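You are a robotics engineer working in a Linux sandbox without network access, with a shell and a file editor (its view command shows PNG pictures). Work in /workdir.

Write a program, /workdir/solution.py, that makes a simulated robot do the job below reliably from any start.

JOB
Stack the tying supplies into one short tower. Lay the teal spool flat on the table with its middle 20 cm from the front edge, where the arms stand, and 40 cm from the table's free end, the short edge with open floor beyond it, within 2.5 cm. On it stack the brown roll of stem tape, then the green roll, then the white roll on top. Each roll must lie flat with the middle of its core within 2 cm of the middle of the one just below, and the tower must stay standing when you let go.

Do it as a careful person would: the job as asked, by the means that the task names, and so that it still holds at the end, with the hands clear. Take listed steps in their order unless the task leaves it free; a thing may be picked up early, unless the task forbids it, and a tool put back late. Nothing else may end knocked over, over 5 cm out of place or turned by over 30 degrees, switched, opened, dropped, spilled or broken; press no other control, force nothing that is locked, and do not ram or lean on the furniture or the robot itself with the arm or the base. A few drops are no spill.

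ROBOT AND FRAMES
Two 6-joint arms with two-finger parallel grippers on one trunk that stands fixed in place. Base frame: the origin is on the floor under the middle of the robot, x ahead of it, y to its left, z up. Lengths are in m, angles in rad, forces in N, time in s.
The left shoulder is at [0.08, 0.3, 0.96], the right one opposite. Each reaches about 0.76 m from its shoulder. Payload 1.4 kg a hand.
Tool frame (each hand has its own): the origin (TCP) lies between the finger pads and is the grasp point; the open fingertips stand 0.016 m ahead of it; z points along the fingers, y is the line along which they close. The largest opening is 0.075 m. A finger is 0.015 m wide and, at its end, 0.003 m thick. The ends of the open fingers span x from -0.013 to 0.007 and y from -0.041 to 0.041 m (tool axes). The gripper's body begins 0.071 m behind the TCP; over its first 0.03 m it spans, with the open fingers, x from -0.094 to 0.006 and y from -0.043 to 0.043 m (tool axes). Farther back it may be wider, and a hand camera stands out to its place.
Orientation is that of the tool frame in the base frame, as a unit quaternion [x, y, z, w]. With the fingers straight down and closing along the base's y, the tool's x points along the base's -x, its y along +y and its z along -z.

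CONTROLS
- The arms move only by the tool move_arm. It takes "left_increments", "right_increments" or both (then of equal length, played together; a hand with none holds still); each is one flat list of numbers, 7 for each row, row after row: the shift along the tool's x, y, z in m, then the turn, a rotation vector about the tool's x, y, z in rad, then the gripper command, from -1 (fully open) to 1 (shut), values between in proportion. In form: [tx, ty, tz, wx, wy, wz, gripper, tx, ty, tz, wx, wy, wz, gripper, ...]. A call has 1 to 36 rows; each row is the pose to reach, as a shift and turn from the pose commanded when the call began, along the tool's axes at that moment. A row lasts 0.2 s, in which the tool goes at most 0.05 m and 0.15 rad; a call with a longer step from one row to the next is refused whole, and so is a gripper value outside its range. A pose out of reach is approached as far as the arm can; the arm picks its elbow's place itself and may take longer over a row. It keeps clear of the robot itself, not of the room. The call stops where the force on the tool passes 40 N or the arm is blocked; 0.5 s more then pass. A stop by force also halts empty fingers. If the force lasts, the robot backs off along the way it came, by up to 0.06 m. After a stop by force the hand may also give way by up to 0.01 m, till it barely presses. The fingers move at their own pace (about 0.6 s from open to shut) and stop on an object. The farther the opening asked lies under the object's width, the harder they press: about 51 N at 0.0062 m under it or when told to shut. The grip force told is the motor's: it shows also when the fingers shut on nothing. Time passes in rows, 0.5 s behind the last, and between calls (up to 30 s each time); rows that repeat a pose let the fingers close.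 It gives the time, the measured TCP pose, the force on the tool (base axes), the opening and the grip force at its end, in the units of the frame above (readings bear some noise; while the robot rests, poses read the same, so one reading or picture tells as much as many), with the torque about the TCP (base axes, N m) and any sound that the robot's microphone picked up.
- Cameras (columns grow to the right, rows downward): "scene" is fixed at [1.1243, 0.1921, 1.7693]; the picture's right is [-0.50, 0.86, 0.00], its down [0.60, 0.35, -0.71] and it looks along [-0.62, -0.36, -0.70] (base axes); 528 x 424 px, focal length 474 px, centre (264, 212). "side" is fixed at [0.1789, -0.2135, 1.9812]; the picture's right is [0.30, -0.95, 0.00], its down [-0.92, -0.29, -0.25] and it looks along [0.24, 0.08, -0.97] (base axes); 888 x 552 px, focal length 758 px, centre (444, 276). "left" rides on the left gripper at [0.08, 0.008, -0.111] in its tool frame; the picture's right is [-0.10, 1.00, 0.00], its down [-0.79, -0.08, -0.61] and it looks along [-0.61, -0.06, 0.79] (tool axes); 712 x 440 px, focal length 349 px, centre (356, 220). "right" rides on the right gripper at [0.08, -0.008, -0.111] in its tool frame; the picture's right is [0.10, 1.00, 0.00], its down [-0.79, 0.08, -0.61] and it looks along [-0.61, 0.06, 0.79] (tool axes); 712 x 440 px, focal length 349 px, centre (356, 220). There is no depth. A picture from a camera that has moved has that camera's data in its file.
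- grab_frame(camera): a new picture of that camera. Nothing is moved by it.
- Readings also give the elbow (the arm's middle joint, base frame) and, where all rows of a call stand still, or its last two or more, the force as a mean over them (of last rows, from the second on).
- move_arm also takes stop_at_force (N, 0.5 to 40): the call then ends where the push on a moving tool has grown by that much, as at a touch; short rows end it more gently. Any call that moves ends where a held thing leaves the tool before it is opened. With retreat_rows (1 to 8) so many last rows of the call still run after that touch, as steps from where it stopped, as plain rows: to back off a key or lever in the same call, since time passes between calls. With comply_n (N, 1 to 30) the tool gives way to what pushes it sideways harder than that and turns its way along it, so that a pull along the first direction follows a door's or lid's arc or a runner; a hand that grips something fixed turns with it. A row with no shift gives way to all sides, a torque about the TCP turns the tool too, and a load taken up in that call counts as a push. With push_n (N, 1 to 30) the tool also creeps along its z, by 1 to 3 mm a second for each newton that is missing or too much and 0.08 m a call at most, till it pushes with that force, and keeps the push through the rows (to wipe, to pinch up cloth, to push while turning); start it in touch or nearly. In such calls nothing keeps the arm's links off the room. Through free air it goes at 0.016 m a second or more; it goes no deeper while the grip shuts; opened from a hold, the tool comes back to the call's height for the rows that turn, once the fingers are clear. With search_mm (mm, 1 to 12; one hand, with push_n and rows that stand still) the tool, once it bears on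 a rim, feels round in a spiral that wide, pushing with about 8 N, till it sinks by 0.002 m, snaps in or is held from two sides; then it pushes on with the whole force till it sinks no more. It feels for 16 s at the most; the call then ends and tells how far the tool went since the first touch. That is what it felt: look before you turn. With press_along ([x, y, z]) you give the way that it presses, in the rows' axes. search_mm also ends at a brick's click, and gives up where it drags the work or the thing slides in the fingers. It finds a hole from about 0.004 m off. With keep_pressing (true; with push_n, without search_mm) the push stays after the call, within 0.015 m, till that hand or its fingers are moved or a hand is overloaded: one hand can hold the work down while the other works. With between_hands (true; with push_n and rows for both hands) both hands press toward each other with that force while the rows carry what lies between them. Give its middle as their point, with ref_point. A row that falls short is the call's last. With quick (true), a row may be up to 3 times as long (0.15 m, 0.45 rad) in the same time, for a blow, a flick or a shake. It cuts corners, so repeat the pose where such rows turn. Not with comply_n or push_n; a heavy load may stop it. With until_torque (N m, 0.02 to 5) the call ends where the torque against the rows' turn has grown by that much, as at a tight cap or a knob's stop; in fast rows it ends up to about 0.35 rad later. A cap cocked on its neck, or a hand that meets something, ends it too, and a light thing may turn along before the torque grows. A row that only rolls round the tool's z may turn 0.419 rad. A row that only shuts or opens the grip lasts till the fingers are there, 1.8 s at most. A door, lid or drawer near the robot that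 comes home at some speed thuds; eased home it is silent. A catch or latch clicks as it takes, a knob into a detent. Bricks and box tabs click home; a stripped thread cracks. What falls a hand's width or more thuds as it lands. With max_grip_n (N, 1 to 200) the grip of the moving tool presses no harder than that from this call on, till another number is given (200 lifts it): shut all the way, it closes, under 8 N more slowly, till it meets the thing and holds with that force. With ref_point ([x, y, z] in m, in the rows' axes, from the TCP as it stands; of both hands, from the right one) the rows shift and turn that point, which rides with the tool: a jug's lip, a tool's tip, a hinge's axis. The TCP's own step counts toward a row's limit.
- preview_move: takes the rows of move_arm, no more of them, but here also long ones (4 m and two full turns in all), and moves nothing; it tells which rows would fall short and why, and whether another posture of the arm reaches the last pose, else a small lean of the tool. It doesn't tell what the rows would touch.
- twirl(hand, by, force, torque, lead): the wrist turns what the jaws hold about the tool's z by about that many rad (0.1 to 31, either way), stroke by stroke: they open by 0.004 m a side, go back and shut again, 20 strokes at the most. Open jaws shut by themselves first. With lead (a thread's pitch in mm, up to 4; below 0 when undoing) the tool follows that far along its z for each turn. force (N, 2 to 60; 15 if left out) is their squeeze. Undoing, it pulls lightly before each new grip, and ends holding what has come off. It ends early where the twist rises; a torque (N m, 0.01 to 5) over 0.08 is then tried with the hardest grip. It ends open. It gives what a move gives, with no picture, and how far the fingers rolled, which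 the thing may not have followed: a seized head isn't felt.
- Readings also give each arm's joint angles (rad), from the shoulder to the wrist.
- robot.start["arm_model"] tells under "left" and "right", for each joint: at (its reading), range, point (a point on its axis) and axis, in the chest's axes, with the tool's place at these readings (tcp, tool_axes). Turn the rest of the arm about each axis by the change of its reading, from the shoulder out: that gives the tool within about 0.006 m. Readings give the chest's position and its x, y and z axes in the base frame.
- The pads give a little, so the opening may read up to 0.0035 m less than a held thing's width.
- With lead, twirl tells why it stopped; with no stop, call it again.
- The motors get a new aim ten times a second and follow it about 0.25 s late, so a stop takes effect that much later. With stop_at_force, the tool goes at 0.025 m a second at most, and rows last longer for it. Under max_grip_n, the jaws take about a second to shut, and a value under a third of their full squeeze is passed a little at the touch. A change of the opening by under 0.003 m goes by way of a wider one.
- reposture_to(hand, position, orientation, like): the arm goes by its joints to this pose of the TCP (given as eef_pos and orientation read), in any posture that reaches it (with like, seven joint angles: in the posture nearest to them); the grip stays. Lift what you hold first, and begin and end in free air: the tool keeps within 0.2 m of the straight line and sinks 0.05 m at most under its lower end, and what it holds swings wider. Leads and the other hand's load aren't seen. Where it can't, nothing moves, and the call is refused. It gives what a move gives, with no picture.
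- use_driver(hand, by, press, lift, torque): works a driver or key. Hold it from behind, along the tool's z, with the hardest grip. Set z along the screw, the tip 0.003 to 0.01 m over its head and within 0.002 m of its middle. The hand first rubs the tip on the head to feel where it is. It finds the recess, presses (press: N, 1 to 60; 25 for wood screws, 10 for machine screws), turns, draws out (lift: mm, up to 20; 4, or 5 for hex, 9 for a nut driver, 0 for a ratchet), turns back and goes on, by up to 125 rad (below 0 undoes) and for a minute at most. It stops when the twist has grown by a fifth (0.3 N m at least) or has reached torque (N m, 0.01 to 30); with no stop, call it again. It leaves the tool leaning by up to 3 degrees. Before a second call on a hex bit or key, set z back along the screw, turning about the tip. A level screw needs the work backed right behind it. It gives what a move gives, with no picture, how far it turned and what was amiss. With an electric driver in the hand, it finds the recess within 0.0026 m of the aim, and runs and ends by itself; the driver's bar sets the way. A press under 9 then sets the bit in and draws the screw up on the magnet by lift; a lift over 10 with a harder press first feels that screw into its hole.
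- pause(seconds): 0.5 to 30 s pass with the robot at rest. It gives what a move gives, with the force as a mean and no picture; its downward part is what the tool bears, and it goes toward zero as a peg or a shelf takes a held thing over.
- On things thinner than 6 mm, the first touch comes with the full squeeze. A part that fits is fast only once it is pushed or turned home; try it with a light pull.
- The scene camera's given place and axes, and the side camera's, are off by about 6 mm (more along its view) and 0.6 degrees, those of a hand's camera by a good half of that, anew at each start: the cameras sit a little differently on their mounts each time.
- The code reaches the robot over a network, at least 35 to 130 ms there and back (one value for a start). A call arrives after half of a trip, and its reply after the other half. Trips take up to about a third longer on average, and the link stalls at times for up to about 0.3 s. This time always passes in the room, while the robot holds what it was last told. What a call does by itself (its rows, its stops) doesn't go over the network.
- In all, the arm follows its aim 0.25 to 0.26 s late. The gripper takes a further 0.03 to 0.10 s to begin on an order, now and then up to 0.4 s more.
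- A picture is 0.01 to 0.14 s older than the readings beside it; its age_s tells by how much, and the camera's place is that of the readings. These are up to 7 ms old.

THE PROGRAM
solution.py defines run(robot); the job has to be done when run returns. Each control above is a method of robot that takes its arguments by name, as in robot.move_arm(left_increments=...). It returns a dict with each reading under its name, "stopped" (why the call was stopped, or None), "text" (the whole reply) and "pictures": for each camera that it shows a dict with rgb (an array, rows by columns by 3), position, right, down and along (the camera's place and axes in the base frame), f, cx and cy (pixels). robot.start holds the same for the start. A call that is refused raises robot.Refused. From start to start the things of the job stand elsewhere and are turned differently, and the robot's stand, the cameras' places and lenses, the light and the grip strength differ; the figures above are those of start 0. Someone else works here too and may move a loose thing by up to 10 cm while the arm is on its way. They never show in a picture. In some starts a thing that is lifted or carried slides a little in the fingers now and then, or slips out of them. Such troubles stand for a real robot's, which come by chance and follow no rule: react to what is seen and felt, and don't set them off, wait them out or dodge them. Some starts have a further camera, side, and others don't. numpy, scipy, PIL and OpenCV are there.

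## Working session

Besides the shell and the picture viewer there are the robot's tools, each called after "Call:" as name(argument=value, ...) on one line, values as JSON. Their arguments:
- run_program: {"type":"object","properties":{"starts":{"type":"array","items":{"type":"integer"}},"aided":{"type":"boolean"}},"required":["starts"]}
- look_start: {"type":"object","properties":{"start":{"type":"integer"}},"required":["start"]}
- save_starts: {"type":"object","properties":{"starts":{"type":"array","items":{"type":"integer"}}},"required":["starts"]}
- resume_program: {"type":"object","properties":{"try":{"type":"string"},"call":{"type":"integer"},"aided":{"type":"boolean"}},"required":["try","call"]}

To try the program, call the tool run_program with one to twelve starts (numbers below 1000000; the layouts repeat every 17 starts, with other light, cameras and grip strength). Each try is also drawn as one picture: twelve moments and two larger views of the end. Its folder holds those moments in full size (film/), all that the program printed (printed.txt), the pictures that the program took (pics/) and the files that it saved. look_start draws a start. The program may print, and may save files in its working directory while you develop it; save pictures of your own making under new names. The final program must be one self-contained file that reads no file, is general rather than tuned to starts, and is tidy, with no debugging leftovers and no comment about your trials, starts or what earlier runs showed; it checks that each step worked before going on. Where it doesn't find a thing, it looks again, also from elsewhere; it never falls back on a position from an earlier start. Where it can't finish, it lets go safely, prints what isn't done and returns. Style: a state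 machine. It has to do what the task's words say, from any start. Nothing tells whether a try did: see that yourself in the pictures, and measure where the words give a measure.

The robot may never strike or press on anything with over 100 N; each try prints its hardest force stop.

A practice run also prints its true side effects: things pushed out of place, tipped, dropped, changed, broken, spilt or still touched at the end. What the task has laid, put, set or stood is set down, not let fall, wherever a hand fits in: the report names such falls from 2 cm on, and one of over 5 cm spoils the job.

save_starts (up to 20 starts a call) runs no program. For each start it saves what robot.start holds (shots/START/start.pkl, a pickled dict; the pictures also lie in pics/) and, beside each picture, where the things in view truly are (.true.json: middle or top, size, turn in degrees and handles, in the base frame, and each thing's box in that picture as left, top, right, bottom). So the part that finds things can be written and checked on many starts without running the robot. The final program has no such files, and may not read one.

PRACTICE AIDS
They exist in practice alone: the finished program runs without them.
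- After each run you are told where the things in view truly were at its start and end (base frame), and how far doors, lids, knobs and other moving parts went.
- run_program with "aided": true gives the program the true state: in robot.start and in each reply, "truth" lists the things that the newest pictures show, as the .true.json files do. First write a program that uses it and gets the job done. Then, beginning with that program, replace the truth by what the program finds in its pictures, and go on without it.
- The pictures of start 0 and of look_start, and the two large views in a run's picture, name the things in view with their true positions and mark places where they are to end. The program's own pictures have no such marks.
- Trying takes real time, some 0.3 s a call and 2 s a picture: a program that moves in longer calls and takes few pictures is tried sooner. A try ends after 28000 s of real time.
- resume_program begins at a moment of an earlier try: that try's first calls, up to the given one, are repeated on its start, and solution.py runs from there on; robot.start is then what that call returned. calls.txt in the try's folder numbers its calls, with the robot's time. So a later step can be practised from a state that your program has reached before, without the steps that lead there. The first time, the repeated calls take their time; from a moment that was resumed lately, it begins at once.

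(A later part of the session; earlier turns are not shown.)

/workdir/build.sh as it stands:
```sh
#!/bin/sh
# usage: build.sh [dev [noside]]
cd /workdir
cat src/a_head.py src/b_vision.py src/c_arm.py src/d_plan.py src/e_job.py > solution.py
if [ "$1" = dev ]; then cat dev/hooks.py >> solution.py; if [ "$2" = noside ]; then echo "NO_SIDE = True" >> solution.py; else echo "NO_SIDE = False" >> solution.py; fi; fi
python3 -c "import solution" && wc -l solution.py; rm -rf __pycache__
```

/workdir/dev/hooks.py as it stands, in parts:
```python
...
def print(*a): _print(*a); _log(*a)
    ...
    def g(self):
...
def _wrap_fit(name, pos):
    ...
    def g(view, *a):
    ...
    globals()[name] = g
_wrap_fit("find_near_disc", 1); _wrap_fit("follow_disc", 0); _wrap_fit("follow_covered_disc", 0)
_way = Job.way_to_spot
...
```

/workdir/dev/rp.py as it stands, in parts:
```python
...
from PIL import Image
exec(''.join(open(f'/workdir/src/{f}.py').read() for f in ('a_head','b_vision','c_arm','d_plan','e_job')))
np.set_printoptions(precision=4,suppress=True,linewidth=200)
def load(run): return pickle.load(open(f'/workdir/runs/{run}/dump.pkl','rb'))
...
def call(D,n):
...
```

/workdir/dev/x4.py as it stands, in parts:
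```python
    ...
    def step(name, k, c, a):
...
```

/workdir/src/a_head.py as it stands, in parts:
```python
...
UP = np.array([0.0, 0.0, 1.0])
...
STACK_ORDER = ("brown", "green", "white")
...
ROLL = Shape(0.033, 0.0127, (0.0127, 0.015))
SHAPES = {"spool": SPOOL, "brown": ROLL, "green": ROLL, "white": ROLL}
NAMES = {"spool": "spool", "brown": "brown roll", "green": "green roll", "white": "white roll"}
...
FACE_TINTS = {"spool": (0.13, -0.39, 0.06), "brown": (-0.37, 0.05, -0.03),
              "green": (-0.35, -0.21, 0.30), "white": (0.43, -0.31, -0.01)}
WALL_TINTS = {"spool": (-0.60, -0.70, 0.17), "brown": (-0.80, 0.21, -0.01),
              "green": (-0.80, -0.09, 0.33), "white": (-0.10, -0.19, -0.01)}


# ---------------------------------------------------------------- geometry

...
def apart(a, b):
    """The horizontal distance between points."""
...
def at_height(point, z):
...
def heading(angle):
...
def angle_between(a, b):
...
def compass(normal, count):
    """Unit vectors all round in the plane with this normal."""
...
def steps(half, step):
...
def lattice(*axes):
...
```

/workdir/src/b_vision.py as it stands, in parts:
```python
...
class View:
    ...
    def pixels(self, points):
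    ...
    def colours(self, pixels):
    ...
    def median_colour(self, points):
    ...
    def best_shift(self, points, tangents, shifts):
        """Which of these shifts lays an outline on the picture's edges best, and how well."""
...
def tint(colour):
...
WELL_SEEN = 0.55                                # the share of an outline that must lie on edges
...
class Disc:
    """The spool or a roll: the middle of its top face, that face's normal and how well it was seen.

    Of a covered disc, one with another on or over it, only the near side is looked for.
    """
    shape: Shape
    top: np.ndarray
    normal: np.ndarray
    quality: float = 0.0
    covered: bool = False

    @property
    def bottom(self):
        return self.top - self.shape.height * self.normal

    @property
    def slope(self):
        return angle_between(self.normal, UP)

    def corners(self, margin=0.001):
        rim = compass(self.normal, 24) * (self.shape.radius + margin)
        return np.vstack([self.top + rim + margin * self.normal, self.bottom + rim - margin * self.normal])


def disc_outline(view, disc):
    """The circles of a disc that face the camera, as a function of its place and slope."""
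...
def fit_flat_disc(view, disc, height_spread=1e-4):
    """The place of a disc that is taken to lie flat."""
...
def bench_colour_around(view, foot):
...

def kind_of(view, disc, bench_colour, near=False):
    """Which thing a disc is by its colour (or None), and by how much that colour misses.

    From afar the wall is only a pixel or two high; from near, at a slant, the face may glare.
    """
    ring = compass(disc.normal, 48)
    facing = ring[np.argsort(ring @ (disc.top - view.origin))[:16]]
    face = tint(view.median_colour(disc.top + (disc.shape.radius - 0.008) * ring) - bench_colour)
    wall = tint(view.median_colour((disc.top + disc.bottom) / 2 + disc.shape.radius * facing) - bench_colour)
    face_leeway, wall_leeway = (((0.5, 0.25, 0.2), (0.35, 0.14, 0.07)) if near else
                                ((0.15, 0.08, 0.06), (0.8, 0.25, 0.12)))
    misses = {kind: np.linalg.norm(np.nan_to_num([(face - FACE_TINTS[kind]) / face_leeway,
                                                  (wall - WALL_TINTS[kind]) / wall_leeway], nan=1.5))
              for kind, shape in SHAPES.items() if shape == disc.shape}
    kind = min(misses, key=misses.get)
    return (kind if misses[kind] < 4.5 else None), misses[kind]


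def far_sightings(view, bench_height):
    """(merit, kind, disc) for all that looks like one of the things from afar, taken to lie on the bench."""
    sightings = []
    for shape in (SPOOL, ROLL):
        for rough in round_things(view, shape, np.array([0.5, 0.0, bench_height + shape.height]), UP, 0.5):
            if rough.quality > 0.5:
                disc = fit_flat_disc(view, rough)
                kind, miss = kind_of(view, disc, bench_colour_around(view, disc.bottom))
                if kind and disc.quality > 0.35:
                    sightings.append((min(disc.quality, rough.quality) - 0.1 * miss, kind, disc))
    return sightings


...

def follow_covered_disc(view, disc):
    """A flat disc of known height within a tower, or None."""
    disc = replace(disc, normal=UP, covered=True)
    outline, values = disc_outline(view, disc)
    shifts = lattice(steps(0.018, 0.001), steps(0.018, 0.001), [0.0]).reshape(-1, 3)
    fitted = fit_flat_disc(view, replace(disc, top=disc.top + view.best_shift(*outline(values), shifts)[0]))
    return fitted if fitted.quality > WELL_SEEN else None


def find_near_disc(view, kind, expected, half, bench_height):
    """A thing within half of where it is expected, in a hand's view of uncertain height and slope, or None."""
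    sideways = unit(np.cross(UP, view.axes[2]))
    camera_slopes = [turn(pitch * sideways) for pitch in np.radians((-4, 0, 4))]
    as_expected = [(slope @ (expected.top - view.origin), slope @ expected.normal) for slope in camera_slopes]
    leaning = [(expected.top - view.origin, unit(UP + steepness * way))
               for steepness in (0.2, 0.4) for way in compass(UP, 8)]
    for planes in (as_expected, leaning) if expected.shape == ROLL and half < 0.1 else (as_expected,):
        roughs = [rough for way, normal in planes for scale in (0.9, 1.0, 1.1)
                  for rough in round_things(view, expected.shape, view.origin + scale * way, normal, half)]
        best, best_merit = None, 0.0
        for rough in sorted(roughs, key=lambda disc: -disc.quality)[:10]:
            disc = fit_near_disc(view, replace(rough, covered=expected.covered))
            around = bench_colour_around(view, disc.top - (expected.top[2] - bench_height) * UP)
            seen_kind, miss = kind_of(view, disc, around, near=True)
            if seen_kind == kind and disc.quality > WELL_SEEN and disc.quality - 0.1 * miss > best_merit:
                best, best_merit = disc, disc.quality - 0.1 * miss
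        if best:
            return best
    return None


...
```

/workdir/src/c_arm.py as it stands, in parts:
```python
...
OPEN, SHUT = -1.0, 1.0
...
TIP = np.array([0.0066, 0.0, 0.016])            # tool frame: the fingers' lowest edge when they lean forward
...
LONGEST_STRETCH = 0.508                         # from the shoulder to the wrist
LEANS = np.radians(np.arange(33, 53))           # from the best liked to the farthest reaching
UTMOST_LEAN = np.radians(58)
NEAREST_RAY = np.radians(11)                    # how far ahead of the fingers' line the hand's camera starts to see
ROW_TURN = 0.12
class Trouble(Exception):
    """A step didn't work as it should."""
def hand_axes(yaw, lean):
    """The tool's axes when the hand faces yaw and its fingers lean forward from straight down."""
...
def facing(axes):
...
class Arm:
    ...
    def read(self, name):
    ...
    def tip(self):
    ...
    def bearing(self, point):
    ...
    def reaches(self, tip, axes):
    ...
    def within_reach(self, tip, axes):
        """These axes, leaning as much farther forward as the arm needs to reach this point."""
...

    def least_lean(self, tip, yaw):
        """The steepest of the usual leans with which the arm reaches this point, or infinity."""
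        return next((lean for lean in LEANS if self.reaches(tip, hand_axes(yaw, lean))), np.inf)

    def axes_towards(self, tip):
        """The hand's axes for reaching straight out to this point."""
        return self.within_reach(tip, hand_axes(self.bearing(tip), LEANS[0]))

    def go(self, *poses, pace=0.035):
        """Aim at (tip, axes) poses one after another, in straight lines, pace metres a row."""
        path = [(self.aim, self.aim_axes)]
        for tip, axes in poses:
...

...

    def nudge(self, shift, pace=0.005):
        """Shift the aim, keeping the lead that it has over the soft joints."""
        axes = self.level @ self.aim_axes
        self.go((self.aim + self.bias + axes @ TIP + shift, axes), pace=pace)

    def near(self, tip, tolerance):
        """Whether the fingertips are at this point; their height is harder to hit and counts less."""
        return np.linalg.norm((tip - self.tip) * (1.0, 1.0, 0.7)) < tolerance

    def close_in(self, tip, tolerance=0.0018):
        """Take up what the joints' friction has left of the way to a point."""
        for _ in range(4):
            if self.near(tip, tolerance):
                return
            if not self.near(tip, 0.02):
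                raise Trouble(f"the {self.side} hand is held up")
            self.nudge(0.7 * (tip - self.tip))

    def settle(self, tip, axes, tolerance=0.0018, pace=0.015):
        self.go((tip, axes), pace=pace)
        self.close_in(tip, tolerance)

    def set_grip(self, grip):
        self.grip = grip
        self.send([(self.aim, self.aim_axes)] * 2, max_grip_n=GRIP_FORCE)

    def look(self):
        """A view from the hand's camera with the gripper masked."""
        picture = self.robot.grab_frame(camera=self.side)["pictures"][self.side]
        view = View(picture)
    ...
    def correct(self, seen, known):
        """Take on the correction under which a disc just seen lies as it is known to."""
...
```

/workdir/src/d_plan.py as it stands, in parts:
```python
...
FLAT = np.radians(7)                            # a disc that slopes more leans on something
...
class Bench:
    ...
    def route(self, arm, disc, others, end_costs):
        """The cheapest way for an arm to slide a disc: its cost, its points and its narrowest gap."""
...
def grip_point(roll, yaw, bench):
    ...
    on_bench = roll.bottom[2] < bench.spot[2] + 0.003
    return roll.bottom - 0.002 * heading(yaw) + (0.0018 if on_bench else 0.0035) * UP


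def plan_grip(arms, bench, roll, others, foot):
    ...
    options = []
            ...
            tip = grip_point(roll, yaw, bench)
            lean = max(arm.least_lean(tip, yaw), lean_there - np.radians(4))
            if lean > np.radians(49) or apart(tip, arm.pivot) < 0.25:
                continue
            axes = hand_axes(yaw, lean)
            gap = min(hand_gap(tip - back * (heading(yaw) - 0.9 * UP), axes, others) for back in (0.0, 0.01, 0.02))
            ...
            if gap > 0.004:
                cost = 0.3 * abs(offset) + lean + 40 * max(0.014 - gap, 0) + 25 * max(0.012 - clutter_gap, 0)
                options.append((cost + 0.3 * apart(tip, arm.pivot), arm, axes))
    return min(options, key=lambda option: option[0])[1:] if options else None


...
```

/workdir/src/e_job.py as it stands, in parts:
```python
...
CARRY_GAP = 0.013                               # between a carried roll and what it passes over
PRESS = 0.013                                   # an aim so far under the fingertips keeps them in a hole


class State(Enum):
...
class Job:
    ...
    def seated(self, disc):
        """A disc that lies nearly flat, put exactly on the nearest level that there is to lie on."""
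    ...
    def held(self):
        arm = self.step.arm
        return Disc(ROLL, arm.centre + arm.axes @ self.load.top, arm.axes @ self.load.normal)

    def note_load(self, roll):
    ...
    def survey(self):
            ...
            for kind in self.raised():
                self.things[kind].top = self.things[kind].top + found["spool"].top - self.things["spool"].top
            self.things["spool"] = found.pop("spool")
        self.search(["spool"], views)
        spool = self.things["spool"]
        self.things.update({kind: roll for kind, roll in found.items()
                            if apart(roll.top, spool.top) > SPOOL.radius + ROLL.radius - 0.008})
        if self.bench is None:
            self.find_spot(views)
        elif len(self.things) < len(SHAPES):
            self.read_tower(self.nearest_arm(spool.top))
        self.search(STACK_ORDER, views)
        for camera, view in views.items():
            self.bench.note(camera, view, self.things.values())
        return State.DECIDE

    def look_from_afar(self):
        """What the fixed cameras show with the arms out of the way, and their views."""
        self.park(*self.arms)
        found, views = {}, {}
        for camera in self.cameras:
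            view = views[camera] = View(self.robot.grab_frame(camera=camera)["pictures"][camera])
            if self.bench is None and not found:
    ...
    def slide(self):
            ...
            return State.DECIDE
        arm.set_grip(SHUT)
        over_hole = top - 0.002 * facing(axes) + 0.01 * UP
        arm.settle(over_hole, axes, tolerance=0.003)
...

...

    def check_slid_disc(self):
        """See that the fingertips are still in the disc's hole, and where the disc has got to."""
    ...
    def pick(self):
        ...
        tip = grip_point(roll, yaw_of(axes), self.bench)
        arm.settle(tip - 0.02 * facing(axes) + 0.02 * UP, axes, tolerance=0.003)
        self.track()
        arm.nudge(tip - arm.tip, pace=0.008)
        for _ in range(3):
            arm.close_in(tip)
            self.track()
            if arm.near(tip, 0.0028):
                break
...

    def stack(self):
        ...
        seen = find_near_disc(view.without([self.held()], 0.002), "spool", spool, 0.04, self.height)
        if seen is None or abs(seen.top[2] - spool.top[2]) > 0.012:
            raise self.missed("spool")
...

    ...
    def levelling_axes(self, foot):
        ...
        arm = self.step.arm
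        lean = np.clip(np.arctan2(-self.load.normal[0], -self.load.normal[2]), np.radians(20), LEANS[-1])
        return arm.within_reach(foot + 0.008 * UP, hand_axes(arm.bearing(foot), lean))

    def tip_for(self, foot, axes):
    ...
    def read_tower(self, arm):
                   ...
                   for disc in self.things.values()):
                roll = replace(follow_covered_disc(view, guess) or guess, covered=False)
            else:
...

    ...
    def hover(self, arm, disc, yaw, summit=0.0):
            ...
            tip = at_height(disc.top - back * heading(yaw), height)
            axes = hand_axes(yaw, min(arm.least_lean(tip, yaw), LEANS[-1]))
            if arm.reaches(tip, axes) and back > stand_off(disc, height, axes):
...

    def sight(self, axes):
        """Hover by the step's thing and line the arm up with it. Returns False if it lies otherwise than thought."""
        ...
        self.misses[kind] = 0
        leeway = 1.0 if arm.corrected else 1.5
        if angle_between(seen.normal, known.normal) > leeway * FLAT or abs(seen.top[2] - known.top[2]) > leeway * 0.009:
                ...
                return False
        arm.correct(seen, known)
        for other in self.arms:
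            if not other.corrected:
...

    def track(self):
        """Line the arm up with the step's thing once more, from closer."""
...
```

```bash
cd /workdir && cat > dev/ed.py <<'EOF'
def sub(path, old, new):
    s=open(path).read(); assert s.count(old)==1, (path, s.count(old), old); open(path,'w').write(s.replace(old,new))
def cut(path, a, b, new):
    s=open(path).read(); i=s.index(a); j=s.index(b,i) if b else len(s); open(path,'w').write(s[:i]+new+s[j:])
A,B,C,D,E=[f'/workdir/src/{n}.py' for n in('a_head','b_vision','c_arm','d_plan','e_job')]
EOF
python3 - <<'EOF'
exec(open('/workdir/dev/ed.py').read())
# vision: covered rolls are told by their wall's colour
cut(B,"def kind_of(","def far_sightings(",'''def wall_points(view, disc):
    """Points halfway up the part of a disc's wall that faces the camera."""
    ring = compass(disc.normal, 48)
    return (disc.top + disc.bottom) / 2 + disc.shape.radius * ring[np.argsort(ring @ (disc.top - view.origin))[:16]]


def kind_of(view, disc, bench_colour, near=False):
    """Which thing a disc is by its colour (or None), and by how much that colour misses.

    From afar the wall is only a pixel or two high; from near, at a slant, the face may glare.
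    """
    face = tint(view.median_colour(disc.top + (disc.shape.radius - 0.008) * compass(disc.normal, 48)) - bench_colour)
    wall = tint(view.median_colour(wall_points(view, disc)) - bench_colour)
    face_leeway, wall_leeway = NEAR_LEEWAYS if near else FAR_LEEWAYS
    misses = {kind: np.linalg.norm(np.nan_to_num([(face - FACE_TINTS[kind]) / face_leeway,
                                                  (wall - WALL_TINTS[kind]) / wall_leeway], nan=1.5))
              for kind, shape in SHAPES.items() if shape == disc.shape}
    kind = min(misses, key=misses.get)
    return (kind if misses[kind] < 4.5 else None), misses[kind]


''')
cut(B,"def follow_covered_disc(","def find_near_disc(",'''def follow_covered_disc(view, kind, disc, bench_height):
    """A flat disc of known height within a tower, told from its neighbours by its wall's colour, or None."""
    disc = replace(disc, normal=UP, covered=True)
    shifts = lattice(steps(0.018, 0.001), steps(0.018, 0.001), [0.0]).reshape(-1, 3)
    walls = np.median(view.colours(view.pixels(wall_points(view, disc) + shifts[:, None])), axis=1)
    walls = tint(walls - bench_colour_around(view, at_height(disc.top, bench_height)))
    misses = {other: np.linalg.norm((walls - WALL_TINTS[other]) / NEAR_LEEWAYS[1], axis=1) for other in SHAPES}
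    shifts = shifts[misses[kind] == np.min(list(misses.values()), axis=0)]
    if not len(shifts):
        return None
    outline, values = disc_outline(view, disc)
    fitted = fit_flat_disc(view, replace(disc, top=disc.top + view.best_shift(*outline(values), shifts)[0]))
    return fitted if fitted.quality > WELL_SEEN else None


''')
sub(A,'''              "green": (-0.80, -0.09, 0.33), "white": (-0.10, -0.19, -0.01)}
''','''              "green": (-0.80, -0.09, 0.33), "white": (-0.10, -0.19, -0.01)}
NEAR_LEEWAYS = (0.5, 0.25, 0.2), (0.35, 0.14, 0.07)         # of the face's tint and of the wall's
FAR_LEEWAYS = (0.15, 0.08, 0.06), (0.8, 0.25, 0.12)
''')
sub(B,'''            if seen_kind == kind and disc.quality > WELL_SEEN and disc.quality - 0.1 * miss > best_merit:
''','''            likely = disc.quality > WELL_SEEN and (disc.shape == ROLL or disc.slope < np.radians(9))
            if seen_kind == kind and likely and disc.quality - 0.1 * miss > best_merit:
''')
# arm
sub(C,'''LEANS = np.radians(np.arange(33, 53))           # from the best liked to the farthest reaching
UTMOST_LEAN = np.radians(58)
''','''USUAL_LEAN = np.radians(33)                     # of the fingers from straight down; more of it reaches farther
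SLIDING_LEAN = np.radians(42)                   # the shut fingertips then wedge into a hole evenly
LOWEST_LEAN = np.radians(49)                    # with more, the camera comes too near the bench
UTMOST_LEAN = np.radians(60)
LONGEST_LEAD = 0.018                            # of the aim over the fingertips: bounds what they press with
''')
cut(C,"    def least_lean(self","    def go(self",'''    def least_lean(self, tip, yaw):
        """The usual lean or as much more as the arm needs to reach this point, or infinity."""
        leans = np.arange(USUAL_LEAN, UTMOST_LEAN, 0.01)
        return next((lean for lean in leans if self.reaches(tip, hand_axes(yaw, lean))), np.inf)

    def axes_towards(self, tip, lean):
        """The hand's axes for reaching straight out to this point, with this lean or as much more as it takes."""
        return self.within_reach(tip, hand_axes(self.bearing(tip), lean))

''')
cut(C,"    def nudge(self","    def set_grip(",'''    def nudge(self, shift, pace=0.005):
        """Shift the aim, keeping the lead that it has over the soft joints."""
        self.go((self.aimed_tip + shift, self.level @ self.aim_axes), pace=pace)

    def near(self, tip, tolerance):
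        """Whether the fingertips are at this point; their height is harder to hit and counts less."""
        return np.linalg.norm((tip - self.tip) * (1.0, 1.0, 0.7)) < tolerance

    def close_in(self, tip, tolerance=0.0018):
        """Take up what the joints' friction has left of the way to a point."""
        for _ in range(4):
            if self.near(tip, tolerance):
                return
            if np.linalg.norm(self.aimed_tip - self.tip) > LONGEST_LEAD:
                raise Trouble(f"the {self.side} hand is held up")
            self.nudge(0.7 * (tip - self.tip))

    def settle(self, tip, axes, tolerance=0.0018, pace=0.015):
        self.go((tip, axes), pace=pace)
        self.close_in(tip, tolerance)

    def sink(self, height):
        """Lower the fingertips straight down to this height, or until something bears them."""
        for _ in range(4):
            drop = min(self.tip[2] - height + 0.001, LONGEST_LEAD - self.tip[2] + self.aimed_tip[2])
            if drop > 0.0018:
                self.nudge(-drop * UP)

''')
sub(C,'''    @property
    def opening(self):''','''    @property
    def aimed_tip(self):
        return self.aim + self.bias + self.level @ self.aim_axes @ TIP

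    @property
    def opening(self):''')
# planning
sub(D,'''            lean = max(arm.least_lean(tip, yaw), lean_there - np.radians(4))
            if lean > np.radians(49) or apart(tip, arm.pivot) < 0.25:
                continue
''','''            lean = max(arm.least_lean(tip, yaw), min(lean_there - np.radians(4), LOWEST_LEAN))
            if lean > LOWEST_LEAN or np.isinf(lean_there) or apart(tip, arm.pivot) < 0.25:
                continue
''')
sub(D,"cost = 0.3 * abs(offset) + lean + 40 * max(0.014 - gap, 0) + 25 * max(0.012 - clutter_gap, 0)\n                options.append((cost + 0.3 * apart(tip, arm.pivot), arm, axes))",
 "cost = 0.3 * abs(offset) + lean + 40 * max(0.014 - gap, 0) + 25 * max(0.012 - clutter_gap, 0)\n                options.append((cost + lean_there / 2 + 0.3 * apart(tip, arm.pivot), arm, axes))")
sub(D,"roll.bottom - 0.002 * heading(yaw)","roll.bottom - 0.003 * heading(yaw)")
# job
cut(E,"        top = self.things[kind].top\n","        for _ in range(4):\n            if apart(self.things[kind].top, route[-1])",'''        top = self.things[kind].top
        axes = arm.axes_towards(top + 0.01 * UP, SLIDING_LEAN)
        if not self.sight(axes):
            return State.DECIDE
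        arm.set_grip(SHUT)
        hole = top - 0.003 * facing(axes)
        arm.settle(hole + 0.013 * UP, axes, tolerance=0.003)
        self.track()
        arm.nudge(hole + 0.005 * UP - arm.tip)
        arm.close_in(hole + 0.005 * UP, tolerance=0.0022)
        self.track()
        arm.sink(top[2] - 0.01)
        arm.nudge(-0.01 * facing(axes))

        points = np.vstack([ndimage.uniform_filter1d(route, 3, axis=0, mode="nearest")[1:-1], route[-1]])
        for leg in np.array_split(points, len(points) // 6 + 1):
            level = max(self.things[kind].top[2] - 0.019, self.height)
            arm.go(*[(at_height(point, level), arm.axes_towards(point + 0.017 * UP, SLIDING_LEAN)) for point in leg],
                   pace=0.012)
            self.check_slid_disc()
''')
sub(E,'''PRESS = 0.013                                   # an aim so far under the fingertips keeps them in a hole
''','''PRESS = 0.019                                   # an aim so far under a disc's top keeps the fingertips in its hole
''')
sub(E,"top[2] - 0.019, self.height","top[2] - PRESS, self.height")
cut(E,"        arm.settle(tip - 0.02 * facing(axes)","        arm.set_grip(SHUT)\n        if not -0.006",'''        arm.settle(tip - 0.016 * facing(axes) + 0.02 * UP, axes, tolerance=0.003)
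        self.track()
        beside = tip + 0.007 * UP
        arm.nudge(beside - arm.tip, pace=0.008)
        for _ in range(3):
            arm.close_in(beside, tolerance=0.0022)
            self.track()
            if apart(arm.tip, tip) < 0.0028:
                break
        arm.sink(tip[2])
        if apart(arm.tip, tip) > 0.007 or arm.tip[2] > tip[2] + 0.004:
            raise Trouble(f"the fingers didn't get round the {NAMES[kind]}")
''')
sub(E,"if seen is None or abs(seen.top[2] - spool.top[2]) > 0.012:","if seen is None or abs(seen.top[2] - spool.top[2]) > 0.012 or seen.slope > np.radians(5):")
sub(E,'''        lean = np.clip(np.arctan2(-self.load.normal[0], -self.load.normal[2]), np.radians(20), LEANS[-1])
        return arm.within_reach(foot + 0.008 * UP, hand_axes(arm.bearing(foot), lean))
''','''        lean = np.arctan2(-self.load.normal[0], -self.load.normal[2])
        return arm.axes_towards(foot + 0.006 * UP, np.clip(lean, np.radians(20), LOWEST_LEAN))
''')
sub(E,'''        arm = self.step.arm
        lean = np.arctan2(-self.load.normal[0], -self.load.normal[2])
        return arm.axes_towards(''','''        lean = np.arctan2(-self.load.normal[0], -self.load.normal[2])
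        return self.step.arm.axes_towards(''')
sub(E,'''        for _ in range(3):
            if arm.tip[2] > tip[2] + 0.0008:
                arm.nudge((tip[2] - 0.002 - arm.tip[2]) * UP)
''','''        arm.sink(tip[2] - 0.0005)
''')
sub(E,"follow_covered_disc(view, guess) or guess","follow_covered_disc(view, kind, guess, self.height) or guess")
sub(E,"min(arm.least_lean(tip, yaw), LEANS[-1])","min(arm.least_lean(tip, yaw), LOWEST_LEAN)")
cut(E,"        leeway = 1.0 if arm.corrected","        arm.correct(seen, known)\n        for other",'''        tilt, lift = angle_between(seen.normal, known.normal), abs(seen.top[2] - known.top[2])
        if (tilt > FLAT or lift > 0.009) if arm.corrected else tilt > 1.6 * FLAT:
            lying = self.seated(seen)
            if abs(lying.top[2] - known.top[2]) > 0.002 or lying.slope > FLAT:
                self.things[kind] = lying
                return False
''')
sub('/workdir/dev/hooks.py','_wrap_fit("follow_covered_disc", 0)','_wrap_fit("follow_covered_disc", 1)')
EOF
grep -n "LEANS" src/*.py; ./build.sh dev; awk 'length>120' src/*.py
python3 - <<'EOF'
import sys; sys.path.insert(0,'/workdir/dev')
from rp import *
for run in ('013_start0','013_start6','013_start14'):
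    D=load(run)
    for n,c in enumerate(D[1]):
        if c[0]=='follow_covered_disc':
            name,v,args,r=call(D,n); g=args[0]; kind=STACK_ORDER[int(round((g.top[2]-0.9317)/0.0127))]
            q=follow_covered_disc(v,kind,g,0.9)
            print(run,n,kind,r and ((r.top-g.top)[:2]*1e3).round(1),q and (((q.top-g.top)[:2]*1e3).round(1),round(q.quality,2)))
EOF
```

```text
1456 solution.py
013_start0 27 brown [0.8 0.1] (array([0.8, 0.1]), np.float64(0.97))
013_start0 36 green [-17.1  -9.3] (array([-1.2, -1.2]), np.float64(0.98))
013_start0 37 brown None None
013_start0 51 brown [-0.9 -0.7] (array([-0.9, -0.7]), np.float64(0.95))
013_start0 60 green [-17.6  -7.2] (array([-0.2, -0.6]), np.float64(0.89))
013_start0 61 brown None (array([-5.5, -4.9]), np.float64(0.57))
013_start0 76 brown [-0.4  0. ] (array([-0.4,  0. ]), np.float64(0.81))
013_start0 85 green [-18.9  -7.7] (array([ 0.4, -0.8]), np.float64(0.95))
013_start0 86 brown None None
013_start0 100 brown [ 0.2 -0.1] (array([ 0.2, -0.1]), np.float64(0.86))
013_start0 109 green [-15.  -11.5] (array([-9. , -1.5]), np.float64(0.68))
013_start0 110 brown None (array([ 0.3, -0.4]), np.float64(0.9))
013_start0 119 green [-7.8  0. ] (array([ 6. , 10.2]), np.float64(0.82))
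013_start0 120 brown None None
013_start0 134 brown [ 0.3 -0.2] (array([ 0.3, -0.2]), np.float64(0.92))
013_start0 143 green [-18.4  -7.3] (array([ 0.4, -0.2]), np.float64(0.95))
013_start0 144 brown None None
013_start0 158 brown [-0.1  0.2] (array([-0.1,  0.2]), np.float64(0.82))
013_start0 167 green [-1.2 -1. ] (array([-1.2, -1. ]), np.float64(0.89))
013_start0 168 brown [0.1 0.1] (array([0.1, 0.1]), np.float64(0.82))
013_start6 35 brown [-0.8  0.3] (array([-0.8,  0.3]), np.float64(0.85))
013_start14 45 brown None (array([-0.5, -1. ]), np.float64(0.85))
013_start14 54 green None (array([0.6, 0.7]), np.float64(0.94))
013_start14 55 brown [-0.5 -0.5] (array([-0.5, -0.5]), np.float64(1.0))
```

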